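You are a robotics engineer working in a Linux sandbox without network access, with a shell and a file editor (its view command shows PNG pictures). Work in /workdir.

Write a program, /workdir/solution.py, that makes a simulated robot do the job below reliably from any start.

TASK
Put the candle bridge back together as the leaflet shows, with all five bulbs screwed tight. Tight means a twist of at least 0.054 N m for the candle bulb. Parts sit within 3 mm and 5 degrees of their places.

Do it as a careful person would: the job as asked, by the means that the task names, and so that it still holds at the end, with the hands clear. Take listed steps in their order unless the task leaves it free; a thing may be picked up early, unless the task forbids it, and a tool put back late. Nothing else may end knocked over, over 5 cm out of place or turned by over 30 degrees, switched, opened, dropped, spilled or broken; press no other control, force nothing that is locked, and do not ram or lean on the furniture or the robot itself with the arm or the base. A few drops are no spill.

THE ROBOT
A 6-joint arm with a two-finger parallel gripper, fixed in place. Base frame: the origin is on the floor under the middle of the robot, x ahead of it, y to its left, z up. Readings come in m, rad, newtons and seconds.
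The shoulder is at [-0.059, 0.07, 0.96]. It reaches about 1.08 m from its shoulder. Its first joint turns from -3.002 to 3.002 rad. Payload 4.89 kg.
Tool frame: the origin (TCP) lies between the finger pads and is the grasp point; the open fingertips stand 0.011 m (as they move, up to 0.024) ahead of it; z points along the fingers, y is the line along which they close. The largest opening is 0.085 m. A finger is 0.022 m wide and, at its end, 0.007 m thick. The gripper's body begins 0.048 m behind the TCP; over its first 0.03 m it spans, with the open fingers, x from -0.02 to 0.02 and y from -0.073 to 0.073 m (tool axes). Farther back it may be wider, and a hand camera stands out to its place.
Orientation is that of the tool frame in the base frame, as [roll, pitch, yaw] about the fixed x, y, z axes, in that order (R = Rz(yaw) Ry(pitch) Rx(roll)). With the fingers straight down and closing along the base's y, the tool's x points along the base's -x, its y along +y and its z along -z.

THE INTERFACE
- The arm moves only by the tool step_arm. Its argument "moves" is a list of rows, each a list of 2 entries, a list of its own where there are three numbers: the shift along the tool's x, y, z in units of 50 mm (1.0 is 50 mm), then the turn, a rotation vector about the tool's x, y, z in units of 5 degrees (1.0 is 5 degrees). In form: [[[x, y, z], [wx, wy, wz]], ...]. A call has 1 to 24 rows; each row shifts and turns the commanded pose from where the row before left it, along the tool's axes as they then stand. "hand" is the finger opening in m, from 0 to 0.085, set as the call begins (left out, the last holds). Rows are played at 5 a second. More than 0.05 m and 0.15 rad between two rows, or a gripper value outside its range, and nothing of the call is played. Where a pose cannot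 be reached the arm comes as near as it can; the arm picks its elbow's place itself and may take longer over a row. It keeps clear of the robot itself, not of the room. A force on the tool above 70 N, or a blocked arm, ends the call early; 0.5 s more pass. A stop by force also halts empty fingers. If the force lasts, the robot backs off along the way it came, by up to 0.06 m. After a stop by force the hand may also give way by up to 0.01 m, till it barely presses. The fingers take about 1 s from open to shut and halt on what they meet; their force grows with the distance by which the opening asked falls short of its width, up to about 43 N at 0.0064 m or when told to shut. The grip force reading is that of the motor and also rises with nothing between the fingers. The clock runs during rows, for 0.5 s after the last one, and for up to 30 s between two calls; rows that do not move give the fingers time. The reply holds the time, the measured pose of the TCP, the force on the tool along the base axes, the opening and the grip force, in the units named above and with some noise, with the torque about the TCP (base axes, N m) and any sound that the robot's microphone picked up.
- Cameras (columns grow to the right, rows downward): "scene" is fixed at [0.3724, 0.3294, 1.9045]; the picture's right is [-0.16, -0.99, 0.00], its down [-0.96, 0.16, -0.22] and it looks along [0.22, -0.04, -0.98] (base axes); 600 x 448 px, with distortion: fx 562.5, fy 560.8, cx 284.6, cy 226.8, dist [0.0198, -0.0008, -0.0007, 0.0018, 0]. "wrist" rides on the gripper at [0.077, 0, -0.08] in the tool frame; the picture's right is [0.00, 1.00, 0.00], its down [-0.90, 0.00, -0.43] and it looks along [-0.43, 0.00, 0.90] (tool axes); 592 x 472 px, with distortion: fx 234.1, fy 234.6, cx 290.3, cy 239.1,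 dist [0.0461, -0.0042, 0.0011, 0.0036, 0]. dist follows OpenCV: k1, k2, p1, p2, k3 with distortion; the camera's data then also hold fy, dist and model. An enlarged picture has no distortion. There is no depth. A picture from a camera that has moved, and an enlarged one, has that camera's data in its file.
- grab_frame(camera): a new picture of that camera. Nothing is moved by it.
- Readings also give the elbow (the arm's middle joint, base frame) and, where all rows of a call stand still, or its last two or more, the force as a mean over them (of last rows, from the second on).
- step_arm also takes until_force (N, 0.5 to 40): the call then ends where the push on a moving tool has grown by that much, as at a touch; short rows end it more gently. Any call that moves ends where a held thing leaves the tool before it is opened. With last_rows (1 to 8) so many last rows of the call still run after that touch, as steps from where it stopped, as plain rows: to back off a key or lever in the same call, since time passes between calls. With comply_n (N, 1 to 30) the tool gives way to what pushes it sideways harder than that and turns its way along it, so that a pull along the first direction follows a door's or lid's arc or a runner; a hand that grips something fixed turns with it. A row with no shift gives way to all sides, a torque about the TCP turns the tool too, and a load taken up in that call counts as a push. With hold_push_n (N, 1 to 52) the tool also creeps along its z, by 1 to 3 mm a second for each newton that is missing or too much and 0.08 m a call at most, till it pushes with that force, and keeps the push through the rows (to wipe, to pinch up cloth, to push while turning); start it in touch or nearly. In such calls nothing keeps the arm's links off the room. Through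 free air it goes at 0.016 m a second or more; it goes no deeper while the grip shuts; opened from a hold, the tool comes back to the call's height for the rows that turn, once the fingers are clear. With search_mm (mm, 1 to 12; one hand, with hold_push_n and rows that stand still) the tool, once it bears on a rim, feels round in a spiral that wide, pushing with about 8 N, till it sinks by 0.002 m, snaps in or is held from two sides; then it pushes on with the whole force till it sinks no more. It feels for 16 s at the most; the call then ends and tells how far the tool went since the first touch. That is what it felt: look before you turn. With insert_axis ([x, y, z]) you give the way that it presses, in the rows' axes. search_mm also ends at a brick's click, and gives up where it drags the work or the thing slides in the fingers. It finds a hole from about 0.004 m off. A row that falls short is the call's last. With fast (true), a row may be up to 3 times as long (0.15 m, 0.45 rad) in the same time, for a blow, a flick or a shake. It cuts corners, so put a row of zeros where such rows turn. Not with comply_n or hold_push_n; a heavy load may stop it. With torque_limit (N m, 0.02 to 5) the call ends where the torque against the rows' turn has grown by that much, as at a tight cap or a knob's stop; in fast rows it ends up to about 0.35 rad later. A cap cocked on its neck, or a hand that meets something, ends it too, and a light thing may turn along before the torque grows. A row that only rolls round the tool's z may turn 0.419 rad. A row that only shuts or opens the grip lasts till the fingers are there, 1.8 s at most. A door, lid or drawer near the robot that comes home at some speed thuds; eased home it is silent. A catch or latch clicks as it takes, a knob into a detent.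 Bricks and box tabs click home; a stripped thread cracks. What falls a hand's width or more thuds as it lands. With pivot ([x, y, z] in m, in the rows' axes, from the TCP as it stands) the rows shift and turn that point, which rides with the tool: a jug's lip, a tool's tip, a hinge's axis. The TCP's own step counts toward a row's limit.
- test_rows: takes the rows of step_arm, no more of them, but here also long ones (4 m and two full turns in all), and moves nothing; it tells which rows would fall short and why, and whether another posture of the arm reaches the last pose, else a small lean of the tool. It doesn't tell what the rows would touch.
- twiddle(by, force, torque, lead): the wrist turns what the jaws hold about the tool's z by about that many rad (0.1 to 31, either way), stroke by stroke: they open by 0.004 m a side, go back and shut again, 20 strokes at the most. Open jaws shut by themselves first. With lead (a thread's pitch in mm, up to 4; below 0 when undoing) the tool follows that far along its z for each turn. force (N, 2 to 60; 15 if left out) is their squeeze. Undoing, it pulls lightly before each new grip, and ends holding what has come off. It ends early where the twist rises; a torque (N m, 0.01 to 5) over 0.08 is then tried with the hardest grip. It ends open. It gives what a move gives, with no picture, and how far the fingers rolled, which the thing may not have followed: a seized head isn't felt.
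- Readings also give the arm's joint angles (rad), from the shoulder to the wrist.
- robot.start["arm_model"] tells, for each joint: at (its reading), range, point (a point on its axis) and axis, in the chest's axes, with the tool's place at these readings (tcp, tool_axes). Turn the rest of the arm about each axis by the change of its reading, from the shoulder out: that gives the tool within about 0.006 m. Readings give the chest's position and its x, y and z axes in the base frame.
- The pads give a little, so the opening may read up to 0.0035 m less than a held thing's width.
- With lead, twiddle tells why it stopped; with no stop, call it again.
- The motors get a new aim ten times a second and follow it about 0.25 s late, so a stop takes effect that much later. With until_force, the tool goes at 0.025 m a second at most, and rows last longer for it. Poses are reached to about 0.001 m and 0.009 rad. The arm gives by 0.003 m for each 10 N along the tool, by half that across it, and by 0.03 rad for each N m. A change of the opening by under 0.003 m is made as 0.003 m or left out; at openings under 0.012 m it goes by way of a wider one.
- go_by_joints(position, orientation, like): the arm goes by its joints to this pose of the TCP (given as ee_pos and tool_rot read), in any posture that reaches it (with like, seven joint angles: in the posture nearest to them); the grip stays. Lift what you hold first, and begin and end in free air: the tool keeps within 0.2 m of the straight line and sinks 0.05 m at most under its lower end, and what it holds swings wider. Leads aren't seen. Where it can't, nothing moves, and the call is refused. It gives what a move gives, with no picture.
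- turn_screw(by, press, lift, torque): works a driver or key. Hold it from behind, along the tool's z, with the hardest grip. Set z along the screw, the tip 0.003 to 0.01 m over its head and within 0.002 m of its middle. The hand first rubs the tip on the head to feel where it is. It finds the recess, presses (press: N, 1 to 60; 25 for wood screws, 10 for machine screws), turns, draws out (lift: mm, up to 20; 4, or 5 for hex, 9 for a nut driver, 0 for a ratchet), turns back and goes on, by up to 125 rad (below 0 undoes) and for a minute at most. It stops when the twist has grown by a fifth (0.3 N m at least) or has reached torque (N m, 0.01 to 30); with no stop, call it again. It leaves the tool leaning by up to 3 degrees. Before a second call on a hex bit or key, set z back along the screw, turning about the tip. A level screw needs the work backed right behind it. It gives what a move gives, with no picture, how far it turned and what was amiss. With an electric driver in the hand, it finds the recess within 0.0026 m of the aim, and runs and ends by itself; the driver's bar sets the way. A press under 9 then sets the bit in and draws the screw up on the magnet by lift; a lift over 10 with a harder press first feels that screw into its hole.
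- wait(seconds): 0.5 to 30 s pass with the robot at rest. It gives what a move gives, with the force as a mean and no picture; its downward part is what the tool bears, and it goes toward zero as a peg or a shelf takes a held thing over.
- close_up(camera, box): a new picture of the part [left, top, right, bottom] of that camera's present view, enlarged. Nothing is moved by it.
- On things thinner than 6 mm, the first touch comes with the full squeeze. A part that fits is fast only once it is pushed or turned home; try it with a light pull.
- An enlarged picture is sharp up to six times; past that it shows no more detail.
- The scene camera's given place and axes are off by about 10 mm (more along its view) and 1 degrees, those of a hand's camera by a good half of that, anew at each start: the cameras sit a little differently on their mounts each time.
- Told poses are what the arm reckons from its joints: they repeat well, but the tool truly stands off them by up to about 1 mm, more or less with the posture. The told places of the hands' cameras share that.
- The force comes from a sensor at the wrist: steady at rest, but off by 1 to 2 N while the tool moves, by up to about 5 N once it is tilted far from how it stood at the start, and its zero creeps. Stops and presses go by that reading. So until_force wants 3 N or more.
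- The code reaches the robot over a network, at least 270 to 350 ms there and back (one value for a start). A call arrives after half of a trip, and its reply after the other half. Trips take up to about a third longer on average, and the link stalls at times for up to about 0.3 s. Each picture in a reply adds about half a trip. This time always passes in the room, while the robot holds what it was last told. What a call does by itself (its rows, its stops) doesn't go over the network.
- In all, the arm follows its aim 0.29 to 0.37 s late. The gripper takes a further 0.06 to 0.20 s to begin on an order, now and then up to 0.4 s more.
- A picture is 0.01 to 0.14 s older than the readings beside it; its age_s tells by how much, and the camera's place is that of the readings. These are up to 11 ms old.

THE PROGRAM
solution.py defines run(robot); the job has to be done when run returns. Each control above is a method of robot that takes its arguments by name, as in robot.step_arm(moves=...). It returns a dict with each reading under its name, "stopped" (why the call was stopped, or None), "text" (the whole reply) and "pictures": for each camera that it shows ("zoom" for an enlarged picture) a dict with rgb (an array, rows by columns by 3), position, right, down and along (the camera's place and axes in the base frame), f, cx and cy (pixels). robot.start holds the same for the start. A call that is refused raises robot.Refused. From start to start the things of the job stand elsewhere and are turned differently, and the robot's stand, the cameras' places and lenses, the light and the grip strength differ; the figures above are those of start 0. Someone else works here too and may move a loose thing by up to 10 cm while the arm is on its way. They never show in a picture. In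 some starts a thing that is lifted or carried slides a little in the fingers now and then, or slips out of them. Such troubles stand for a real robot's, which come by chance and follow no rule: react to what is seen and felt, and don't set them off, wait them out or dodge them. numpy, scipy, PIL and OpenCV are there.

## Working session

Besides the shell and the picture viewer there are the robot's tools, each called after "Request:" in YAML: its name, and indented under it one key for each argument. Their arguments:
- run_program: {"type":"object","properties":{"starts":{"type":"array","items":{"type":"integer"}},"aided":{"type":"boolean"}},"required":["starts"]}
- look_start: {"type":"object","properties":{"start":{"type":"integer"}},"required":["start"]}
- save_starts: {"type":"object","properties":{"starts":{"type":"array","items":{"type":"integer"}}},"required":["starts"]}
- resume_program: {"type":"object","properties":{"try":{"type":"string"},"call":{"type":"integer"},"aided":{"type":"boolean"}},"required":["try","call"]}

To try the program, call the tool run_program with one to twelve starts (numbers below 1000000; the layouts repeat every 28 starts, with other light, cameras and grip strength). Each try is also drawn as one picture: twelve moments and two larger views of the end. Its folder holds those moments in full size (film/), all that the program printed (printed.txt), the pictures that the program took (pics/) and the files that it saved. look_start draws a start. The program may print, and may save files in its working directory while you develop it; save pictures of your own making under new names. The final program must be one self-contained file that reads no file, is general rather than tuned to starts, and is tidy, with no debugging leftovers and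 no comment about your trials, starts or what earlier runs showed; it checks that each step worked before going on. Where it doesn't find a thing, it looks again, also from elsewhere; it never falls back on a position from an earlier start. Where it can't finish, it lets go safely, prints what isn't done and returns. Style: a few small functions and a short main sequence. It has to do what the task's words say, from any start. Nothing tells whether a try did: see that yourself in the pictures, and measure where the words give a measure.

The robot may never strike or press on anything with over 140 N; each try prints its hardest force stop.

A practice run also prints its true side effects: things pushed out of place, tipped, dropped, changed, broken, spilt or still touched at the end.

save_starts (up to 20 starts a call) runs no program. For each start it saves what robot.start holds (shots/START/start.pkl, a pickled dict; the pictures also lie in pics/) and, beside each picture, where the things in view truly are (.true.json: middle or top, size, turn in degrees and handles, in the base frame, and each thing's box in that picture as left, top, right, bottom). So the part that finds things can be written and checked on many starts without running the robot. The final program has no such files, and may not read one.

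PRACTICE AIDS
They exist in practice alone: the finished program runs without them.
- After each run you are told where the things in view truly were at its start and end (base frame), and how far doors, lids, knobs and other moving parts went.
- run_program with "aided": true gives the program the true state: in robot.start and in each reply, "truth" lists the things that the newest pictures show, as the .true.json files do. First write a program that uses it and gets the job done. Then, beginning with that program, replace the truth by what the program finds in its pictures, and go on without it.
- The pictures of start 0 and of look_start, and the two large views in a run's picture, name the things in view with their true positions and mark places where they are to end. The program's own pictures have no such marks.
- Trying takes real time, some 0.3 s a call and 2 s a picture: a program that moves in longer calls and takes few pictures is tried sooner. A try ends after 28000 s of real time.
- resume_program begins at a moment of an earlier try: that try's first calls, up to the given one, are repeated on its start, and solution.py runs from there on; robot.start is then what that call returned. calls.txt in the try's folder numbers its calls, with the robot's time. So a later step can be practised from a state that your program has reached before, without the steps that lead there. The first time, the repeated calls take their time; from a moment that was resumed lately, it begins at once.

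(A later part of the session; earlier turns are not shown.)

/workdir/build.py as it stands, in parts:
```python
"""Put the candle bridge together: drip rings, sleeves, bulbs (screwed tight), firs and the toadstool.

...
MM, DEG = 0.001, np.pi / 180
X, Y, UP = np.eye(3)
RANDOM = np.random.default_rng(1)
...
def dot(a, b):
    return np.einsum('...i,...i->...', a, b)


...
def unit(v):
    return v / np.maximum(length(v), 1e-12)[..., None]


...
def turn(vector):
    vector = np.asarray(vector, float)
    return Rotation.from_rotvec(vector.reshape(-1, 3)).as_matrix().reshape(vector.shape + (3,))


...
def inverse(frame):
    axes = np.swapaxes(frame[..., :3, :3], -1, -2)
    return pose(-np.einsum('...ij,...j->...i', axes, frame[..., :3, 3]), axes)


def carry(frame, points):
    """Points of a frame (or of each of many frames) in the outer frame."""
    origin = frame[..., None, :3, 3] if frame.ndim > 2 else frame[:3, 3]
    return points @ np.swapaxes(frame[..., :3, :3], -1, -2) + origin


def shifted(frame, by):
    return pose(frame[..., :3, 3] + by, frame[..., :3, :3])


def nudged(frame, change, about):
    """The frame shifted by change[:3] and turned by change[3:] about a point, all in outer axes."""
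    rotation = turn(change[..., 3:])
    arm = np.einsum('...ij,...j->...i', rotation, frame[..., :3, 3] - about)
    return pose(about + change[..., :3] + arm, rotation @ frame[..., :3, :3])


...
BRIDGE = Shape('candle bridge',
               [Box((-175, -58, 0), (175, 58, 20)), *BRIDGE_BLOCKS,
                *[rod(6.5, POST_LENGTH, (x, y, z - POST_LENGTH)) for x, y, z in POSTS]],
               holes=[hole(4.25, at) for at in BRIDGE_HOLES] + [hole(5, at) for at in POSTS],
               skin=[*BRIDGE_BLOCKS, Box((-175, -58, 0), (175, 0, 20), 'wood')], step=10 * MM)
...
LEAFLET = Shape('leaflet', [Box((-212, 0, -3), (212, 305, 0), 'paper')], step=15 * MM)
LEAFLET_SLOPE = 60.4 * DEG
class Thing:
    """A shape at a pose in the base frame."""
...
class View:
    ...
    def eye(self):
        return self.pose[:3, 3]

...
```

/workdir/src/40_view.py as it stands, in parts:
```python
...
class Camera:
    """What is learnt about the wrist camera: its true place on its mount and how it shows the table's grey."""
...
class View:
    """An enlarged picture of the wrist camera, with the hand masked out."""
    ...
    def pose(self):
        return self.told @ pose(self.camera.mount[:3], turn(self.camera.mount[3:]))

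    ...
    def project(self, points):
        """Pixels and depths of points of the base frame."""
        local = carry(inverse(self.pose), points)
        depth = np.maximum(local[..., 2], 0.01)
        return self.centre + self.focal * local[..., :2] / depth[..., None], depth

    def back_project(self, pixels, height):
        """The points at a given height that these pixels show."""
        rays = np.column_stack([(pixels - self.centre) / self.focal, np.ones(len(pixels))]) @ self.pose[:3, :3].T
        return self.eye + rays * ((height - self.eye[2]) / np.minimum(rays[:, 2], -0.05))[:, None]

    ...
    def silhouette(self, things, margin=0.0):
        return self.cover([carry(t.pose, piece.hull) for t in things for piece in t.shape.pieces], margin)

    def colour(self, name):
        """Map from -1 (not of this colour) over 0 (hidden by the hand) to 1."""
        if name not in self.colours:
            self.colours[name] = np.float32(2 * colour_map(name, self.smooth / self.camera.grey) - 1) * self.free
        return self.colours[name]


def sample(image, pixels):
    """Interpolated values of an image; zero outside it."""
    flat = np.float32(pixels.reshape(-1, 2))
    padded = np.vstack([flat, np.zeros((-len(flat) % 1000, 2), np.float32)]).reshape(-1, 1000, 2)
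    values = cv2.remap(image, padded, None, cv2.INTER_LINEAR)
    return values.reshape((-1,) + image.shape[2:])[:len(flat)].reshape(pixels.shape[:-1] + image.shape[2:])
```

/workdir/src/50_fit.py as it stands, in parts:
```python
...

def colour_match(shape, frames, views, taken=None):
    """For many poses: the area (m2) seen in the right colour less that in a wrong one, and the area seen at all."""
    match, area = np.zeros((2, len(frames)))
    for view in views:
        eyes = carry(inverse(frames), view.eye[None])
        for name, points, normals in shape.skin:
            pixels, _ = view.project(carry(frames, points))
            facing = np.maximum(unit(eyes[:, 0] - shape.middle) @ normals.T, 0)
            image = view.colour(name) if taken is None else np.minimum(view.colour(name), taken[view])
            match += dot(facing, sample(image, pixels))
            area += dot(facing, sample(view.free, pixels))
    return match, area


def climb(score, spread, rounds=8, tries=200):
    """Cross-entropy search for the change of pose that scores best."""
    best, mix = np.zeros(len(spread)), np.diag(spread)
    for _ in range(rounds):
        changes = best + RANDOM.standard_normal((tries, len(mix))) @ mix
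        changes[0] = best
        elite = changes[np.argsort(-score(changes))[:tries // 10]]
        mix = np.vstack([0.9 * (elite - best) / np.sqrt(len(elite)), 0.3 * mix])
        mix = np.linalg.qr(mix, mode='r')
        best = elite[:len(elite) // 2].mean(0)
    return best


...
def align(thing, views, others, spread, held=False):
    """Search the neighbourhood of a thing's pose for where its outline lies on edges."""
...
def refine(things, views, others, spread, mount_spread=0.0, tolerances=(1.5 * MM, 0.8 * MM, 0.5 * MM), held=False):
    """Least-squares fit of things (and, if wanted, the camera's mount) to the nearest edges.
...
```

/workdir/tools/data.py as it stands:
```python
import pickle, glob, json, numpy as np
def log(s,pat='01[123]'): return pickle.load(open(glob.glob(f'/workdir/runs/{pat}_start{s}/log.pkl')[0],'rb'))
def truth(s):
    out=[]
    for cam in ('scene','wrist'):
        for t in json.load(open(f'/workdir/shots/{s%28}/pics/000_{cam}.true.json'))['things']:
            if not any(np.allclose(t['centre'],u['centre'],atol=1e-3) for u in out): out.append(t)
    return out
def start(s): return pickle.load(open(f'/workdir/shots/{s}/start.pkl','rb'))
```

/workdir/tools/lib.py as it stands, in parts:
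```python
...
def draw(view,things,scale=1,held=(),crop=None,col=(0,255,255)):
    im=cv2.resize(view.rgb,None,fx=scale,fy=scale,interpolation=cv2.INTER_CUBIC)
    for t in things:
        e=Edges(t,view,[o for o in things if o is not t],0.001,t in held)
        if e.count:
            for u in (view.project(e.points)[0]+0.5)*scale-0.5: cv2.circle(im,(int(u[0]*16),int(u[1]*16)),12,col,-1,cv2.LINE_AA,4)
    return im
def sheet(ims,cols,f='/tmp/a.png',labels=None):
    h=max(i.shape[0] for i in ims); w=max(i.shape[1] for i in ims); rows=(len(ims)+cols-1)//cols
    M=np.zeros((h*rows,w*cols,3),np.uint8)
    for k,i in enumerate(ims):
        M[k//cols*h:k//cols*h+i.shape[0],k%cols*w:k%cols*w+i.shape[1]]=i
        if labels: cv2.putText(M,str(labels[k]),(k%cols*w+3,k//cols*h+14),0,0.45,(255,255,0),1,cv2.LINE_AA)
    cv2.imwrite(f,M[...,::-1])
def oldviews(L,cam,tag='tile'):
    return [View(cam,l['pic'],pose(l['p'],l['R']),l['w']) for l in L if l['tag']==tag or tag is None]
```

View /tmp/a.png

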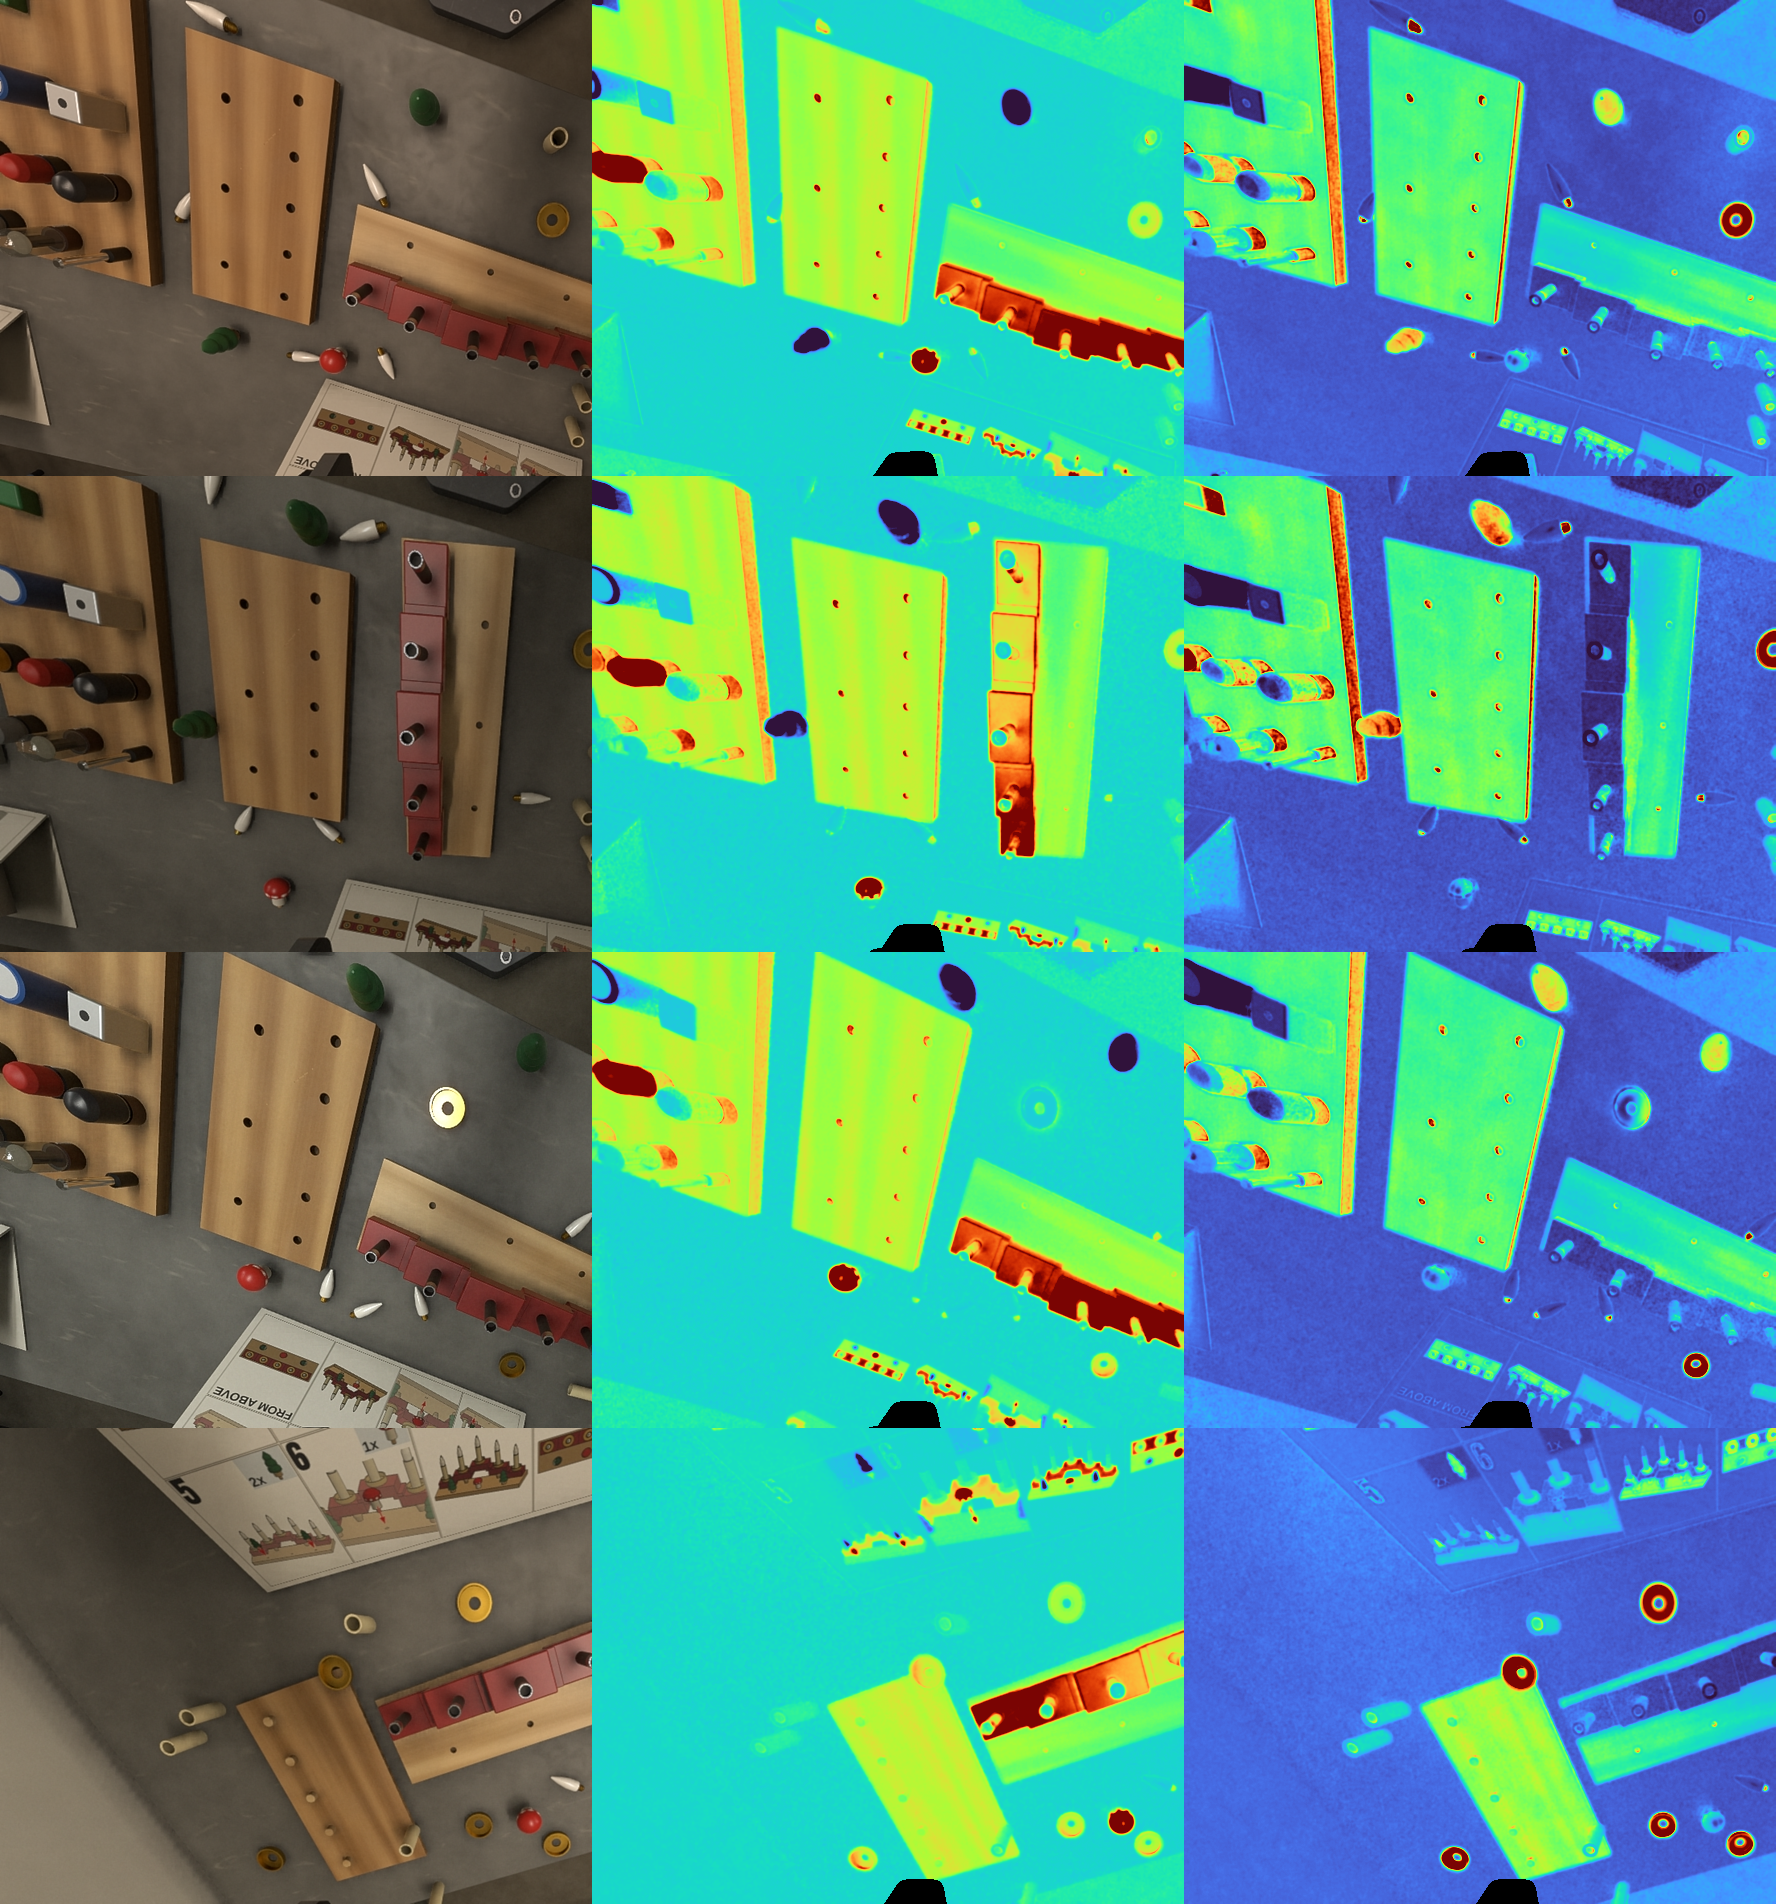

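```bash
cd /workdir; python3 - <<'E'
import re
s=open('src/50_fit.py').read()
a=s.index('def colour_match'); b=s.index('def climb')
s=s[:a]+'''class ColourSearch:
    """Scores poses of a shape by how well its skin covers the pixels of its colours that nothing else explains."""

    def __init__(self, shape, views):
        self.shape = shape
        self.maps = {view: {name: view.colour(name).copy() for name, _, _ in shape.skin} for view in views}

    def rule_out(self, things, margin=2 * MM):
        for view, maps in self.maps.items():
            covered = view.silhouette(things, margin) > 0
            for image in maps.values():
                image[covered] = np.minimum(image[covered], 0)

    def match(self, frames, weigh=lambda view, image: image):
        """For each pose: the area (m2) that is seen in the right colour, less that seen in a wrong one."""
        total = np.zeros(len(frames))
        for view, maps in self.maps.items():
            towards_eye = unit(carry(inverse(frames), view.eye[None])[:, 0] - self.shape.middle)
            for name, points, normals in self.shape.skin:
                pixels, _ = view.project(carry(frames, points))
                total += dot(np.maximum(towards_eye @ normals.T, 0), sample(weigh(view, maps[name]), pixels))
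        return total

    def share(self, thing):
        """The match of one thing as a share of its area in view, from -1 to 1."""
        frames = thing.pose[None]
        return self.match(frames)[0] / max(self.match(frames, lambda view, _: view.free)[0], 1e-9)

    def spots(self, height, count):
        """Random places at a height where the shape's main colour is seen."""
        found = [view.back_project(2.0 * np.argwhere(maps[self.shape.colour][::2, ::2] > 0.3)[:, ::-1], height)
                 for view, maps in self.maps.items()]
        found = np.vstack(found)
        return found[RANDOM.integers(len(found), size=count)] if len(found) else found

    def improve(self, frame, spread, rounds=8, tries=200):
        about = carry(frame, self.shape.middle)
        return nudged(frame, climb(lambda c: self.match(nudged(frame, c, about)), spread, rounds, tries), about)


'''+s[b:]
open('src/50_fit.py','w').write(s)
E
cat > src/60_scene.py <<'E'

# ---------------------------------------------------------------- what stands on the table

def on_table(shift, yaw, height=0.0):
    """Spread of the six pose values for a thing that stands flat."""
    return np.array([shift, shift, height, 0, 0, yaw])


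def standing_at(search, rest, count=4000):
    """The best pose by colour of a large thing, whose pose at the origin is given."""
    anchors = carry(rest, np.vstack([points for name, points, _ in search.shape.skin if name == search.shape.colour]))
    spots = search.spots(anchors[:, 2].mean(), count)
    if not len(spots):
        return None
    yaws = pose(axes=turn(UP * RANDOM.uniform(0, 2 * np.pi, (count, 1))))
    anchors = carry(yaws, anchors[RANDOM.integers(len(anchors), size=(count, 1))])[:, 0]
    frames = shifted(yaws @ rest, (spots - anchors) * [1, 1, 0])
    best = frames[np.argsort(-search.match(frames))[:4]]
    best = np.array([search.improve(frame, on_table(15 * MM, 8 * DEG), tries=100) for frame in best])
    return best[search.match(best).argmax()]

E
cat > /tmp/t2.py <<'E'
exec(open('/workdir/tools/lib.py').read())
res={}
for s in range(28):
    t0=time.time()
    cam=Camera(); V=oldviews(log(s),cam)
    px=np.vstack([v.smooth[::4,::4].reshape(-1,3) for v in V[2:4]]); sat=np.ptp(np.log(px+4),axis=1); cam.grey=np.median(px[(sat<np.median(sat))],0)
    S=ColourSearch(BRIDGE,V); b=Thing(BRIDGE,standing_at(S,pose([0,0,0.74]))); t1=time.time()
    align(b,V,[],on_table(5*MM,2*DEG,3*MM))
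    sup=refine([b],V,[],on_table(10*MM,3*DEG,5*MM),np.repeat([6*MM,1*DEG],3),(4*MM,3*MM,2*MM,1.5*MM,1*MM,1*MM))
    T=[t for t in truth(s) if t['name']=='candle bridge'][0]
    yaw=np.degrees(np.arctan2(b.pose[1,0],b.pose[0,0]))
    print(s,'share %.2f sup %.2f'%(S.share(b),sup),(b.pose[:3,3]-[*T['centre'][:2],0.74])*1e3,'%.1f'%((yaw-T['yaw']+180)%360-180),cam.mount*1e3,'%.1f %.1f'%(t1-t0,time.time()-t1))
    res[s]=(cam.mount,cam.grey,b.pose)
    if s==5: sheet([draw(v,[b],1.5) for v in V[1:5]],2)
pickle.dump(res,open('/tmp/br.pkl','wb'))
E
python3 /tmp/t2.py
```

```text
0 share 0.93 sup 0.64 [ 3.88   3.619 10.826] -0.3 [ 0.365  2.166 -0.468 13.733 -1.824 11.497] 0.3 0.6
1 share 0.94 sup 0.60 [ 0.749 -0.671 -6.73 ] -0.3 [-0.013  0.781 -0.649  4.218 -0.225 -0.179] 0.3 0.6
2 share 0.90 sup 0.70 [  4.183  -1.023 -17.606] -0.6 [-0.115  0.006 -0.002 -0.185 -2.208 -2.946] 0.3 0.5
3 share 0.92 sup 0.63 [ 0.008 -1.136 -3.567] 0.3 [ 0.189  0.317 -1.094 -0.001  4.165  8.586] 0.2 0.5
4 share 0.95 sup 0.61 [-5.682 -0.133 -8.059] -0.2 [-0.369  0.485 -0.027  3.476  4.04  -2.227] 0.2 0.5
5 share 0.93 sup 0.67 [ 4.811  6.49  -0.007] -0.3 [ 0.261  0.632  0.351  5.804 -3.657  3.137] 0.2 0.5
6 share 0.77 sup 0.79 [-2.608 -2.945  1.442] 0.2 [ 0.096  0.082  0.181 -1.793  2.631  1.829] 0.2 0.5
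7 share 0.96 sup 0.67 [7.103 2.521 9.739] 0.0 [-1.199  0.746 -1.059 -0.134  7.895 -2.435] 0.2 0.4
8 share 0.90 sup 0.73 [-0.587  4.664 -6.308] -0.1 [-1.049 -0.372 -0.189 -2.199  1.289 -0.768] 0.2 0.5
9 share 0.91 sup 0.71 [ 2.605  0.068 -5.01 ] -0.1 [-0.375  1.329 -0.833  6.835  0.851 -1.101] 0.2 0.5
10 share 0.80 sup 0.76 [ 0.877  4.793 -0.605] -0.0 [ 0.592 -0.625  0.499 -5.008 -4.078 -4.229] 0.2 0.5
11 share 0.80 sup 0.76 [ 5.393 -0.898  4.677] -0.4 [-0.716 -0.397 -0.869 -0.329  4.469  1.3  ] 0.2 0.5
12 share 0.91 sup 0.69 [-2.857  2.247 -0.461] 0.5 [ 0.981 -0.751  0.441 -3.672 -5.486  4.503] 0.2 0.5
13 share 0.90 sup 0.60 [ 3.787  0.872 -5.159] 0.2 [ 0.034 -0.839 -0.014 -4.38   0.429 -2.685] 0.2 0.5
14 share 0.91 sup 0.72 [ 2.669 -0.162 -0.616] -0.2 [ 0.334 -0.893  0.061 -3.123  1.907 -1.956] 0.2 0.5
15 share 0.90 sup 0.70 [ 1.292  1.658 -5.829] -0.2 [ 0.025  0.704  1.157  7.576 -0.55  -6.202] 0.2 0.5
16 share 0.90 sup 0.59 [-9.889 -9.258 -1.779] 0.2 [-0.765  0.719  0.061  6.019  4.571 -0.811] 0.2 0.5
17 share 0.95 sup 0.73 [ 2.312  1.024 13.218] -0.0 [ 0.993  0.037 -0.511  1.309 -5.531  1.507] 0.2 0.4
18 share 0.91 sup 0.62 [-1.857 -4.428 14.316] -0.1 [ 1.136 -0.869 -0.546 -7.818 -8.337  7.701] 0.2 0.5
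19 share 0.93 sup 0.75 [-9.296  1.433  0.908] 0.4 [ 0.29   0.405  0.736  5.088 -3.317  1.302] 0.2 0.5
20 share 0.75 sup 0.75 [ 2.003 -0.722  0.777] 0.0 [ 0.636  0.924  0.391  7.088 -4.949  6.803] 0.2 0.5
21 share 0.91 sup 0.73 [ 0.155  4.41  -4.436] 0.1 [-0.668  0.27  -0.596  5.743  4.743 -2.04 ] 0.2 0.5
22 share 0.91 sup 0.52 [-6.142  3.465 -4.692] -0.1 [ 0.449  0.565  0.334  5.657 -2.419 -3.726] 0.2 0.5
23 share 0.85 sup 0.68 [ 3.592 -5.437 -5.95 ] 0.2 [-0.599  0.989  0.963 11.782  8.784 -8.021] 0.2 0.5
24 share 0.92 sup 0.59 [ 2.09  -1.49  -6.905] 0.3 [-0.126  0.565 -0.315  3.431  1.154  0.903] 0.2 0.5
25 share 0.94 sup 0.74 [ 0.836 -4.634 -0.711] -0.0 [ 0.088  0.969  0.982 10.699 -0.843 -5.168] 0.2 0.5
26 share 0.97 sup 0.66 [-0.447 -0.452  9.062] -0.1 [-0.554 -0.816  0.098  0.513  2.275 -5.9  ] 0.2 0.5
27 share 0.91 sup 0.62 [-2.968  3.23   6.355] -0.0 [ 1.085  1.164 -0.136  7.995 -7.561  0.583] 0.2 0.5
```

View /tmp/a.png

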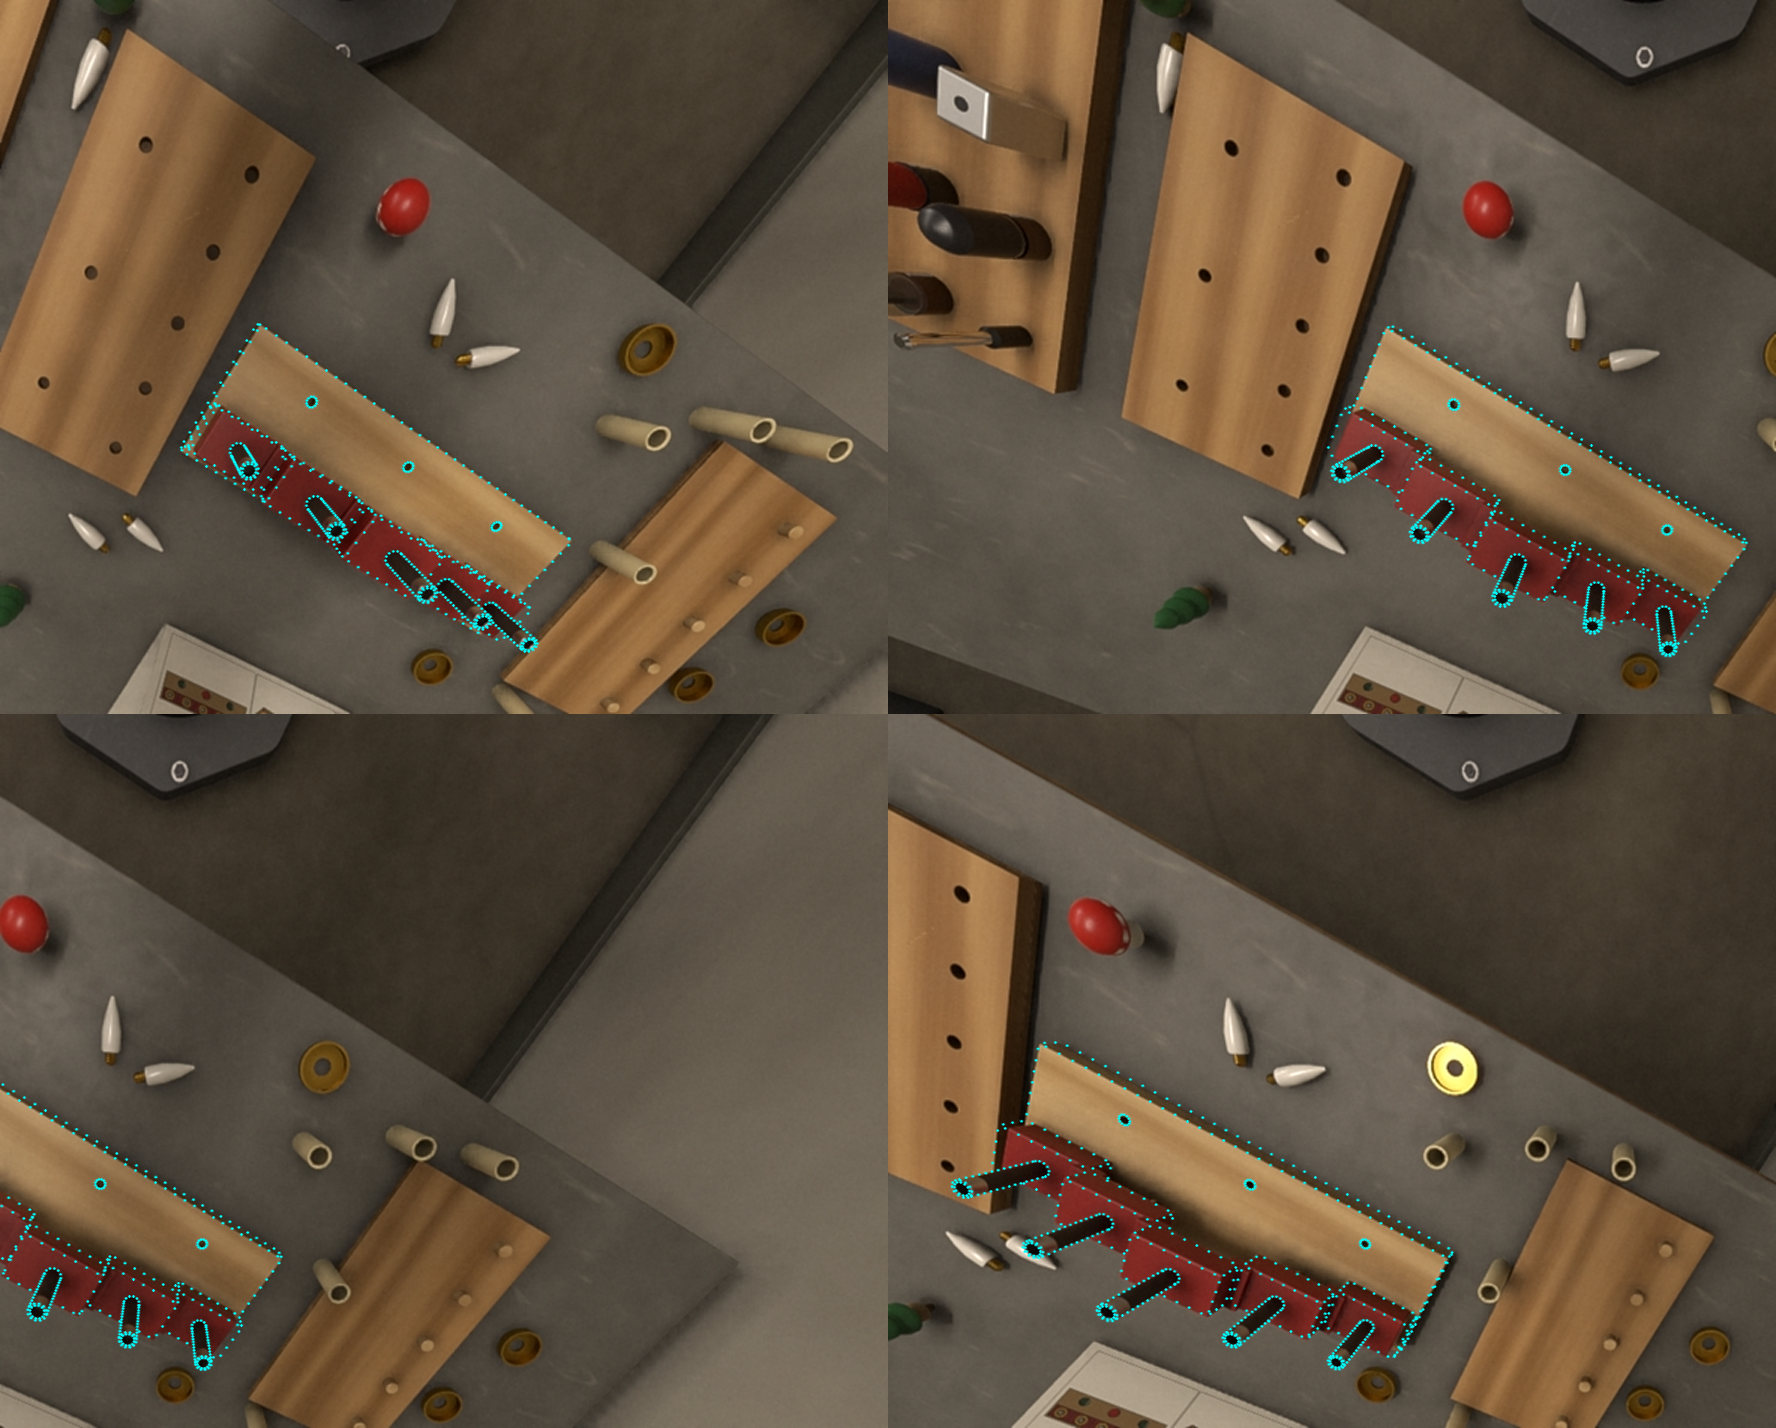

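```bash
cd /workdir; cat > /tmp/t3.py <<'E'
exec(open('/workdir/tools/lib.py').read())
res=pickle.load(open('/tmp/br.pkl','rb'))
def ortho(v,T,x0,x1,y0,y1,r):
    g=np.stack(np.meshgrid(np.arange(x0,x1,r),np.arange(y1,y0,-r),[0]),-1)[:,:,0]*MM
    uv=v.project(carry(T,g))[0].astype(np.float32); return cv2.remap(v.rgb,uv,None,cv2.INTER_CUBIC)
ims=[]
for s in (8,11,23):
    cam=Camera(); L=log(s); V=oldviews(L,cam); cam.mount,cam.grey,B=res[s]
    F=[]
    for l in L:
        if l['tag']=='full':
            p=dict(l['pic']); K=np.array([[p['f'],0,p['cx']],[0,p['fy'],p['cy']],[0,0,1]]); K2=K.copy(); K2[1,1]=p['f']
            p['rgb']=cv2.undistort(p['rgb'],K,np.array(p['dist']),None,K2); F.append(View(cam,p,pose(l['p'],l['R']),0.085))
    S=ColourSearch(LEAFLET,V); 
    rest=pose([0,0,B[2,3]],turn(X*LEAFLET_SLOPE)); t=Thing(LEAFLET,standing_at(S,rest))
    align(t,V+F,[],on_table(15*MM,4*DEG))
    sup=refine([t],V+F,[],on_table(10*MM,3*DEG,5*MM),0,(4*MM,3*MM,2*MM,1.5*MM)); print(s,sup,t.pose[:3,3],S.share(t))
    ims+=[draw(F[1],[t]),draw(F[0],[t])]
    o=ortho(F[1],t.pose,-250,250,-30,340,0.85)
    for x in range(-200,201,50): cv2.line(o,(int((x+250)/.85),0),(int((x+250)/.85),10),(0,255,255)); 
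    for y in range(0,301,50): cv2.line(o,(0,int((340-y)/.85)),(10,int((340-y)/.85)),(0,255,255))
    ims.append(o)
sheet(ims,3)
E
python3 /tmp/t3.py
```

```text
8 0.8827433628318584 [0.809 0.282 0.735] 0.5227376604246127
11 0.711484593837535 [0.825 0.242 0.748] 0.495927029001001
23 0.9513742071881607 [0.802 0.153 0.735] 0.5852979214128297
```

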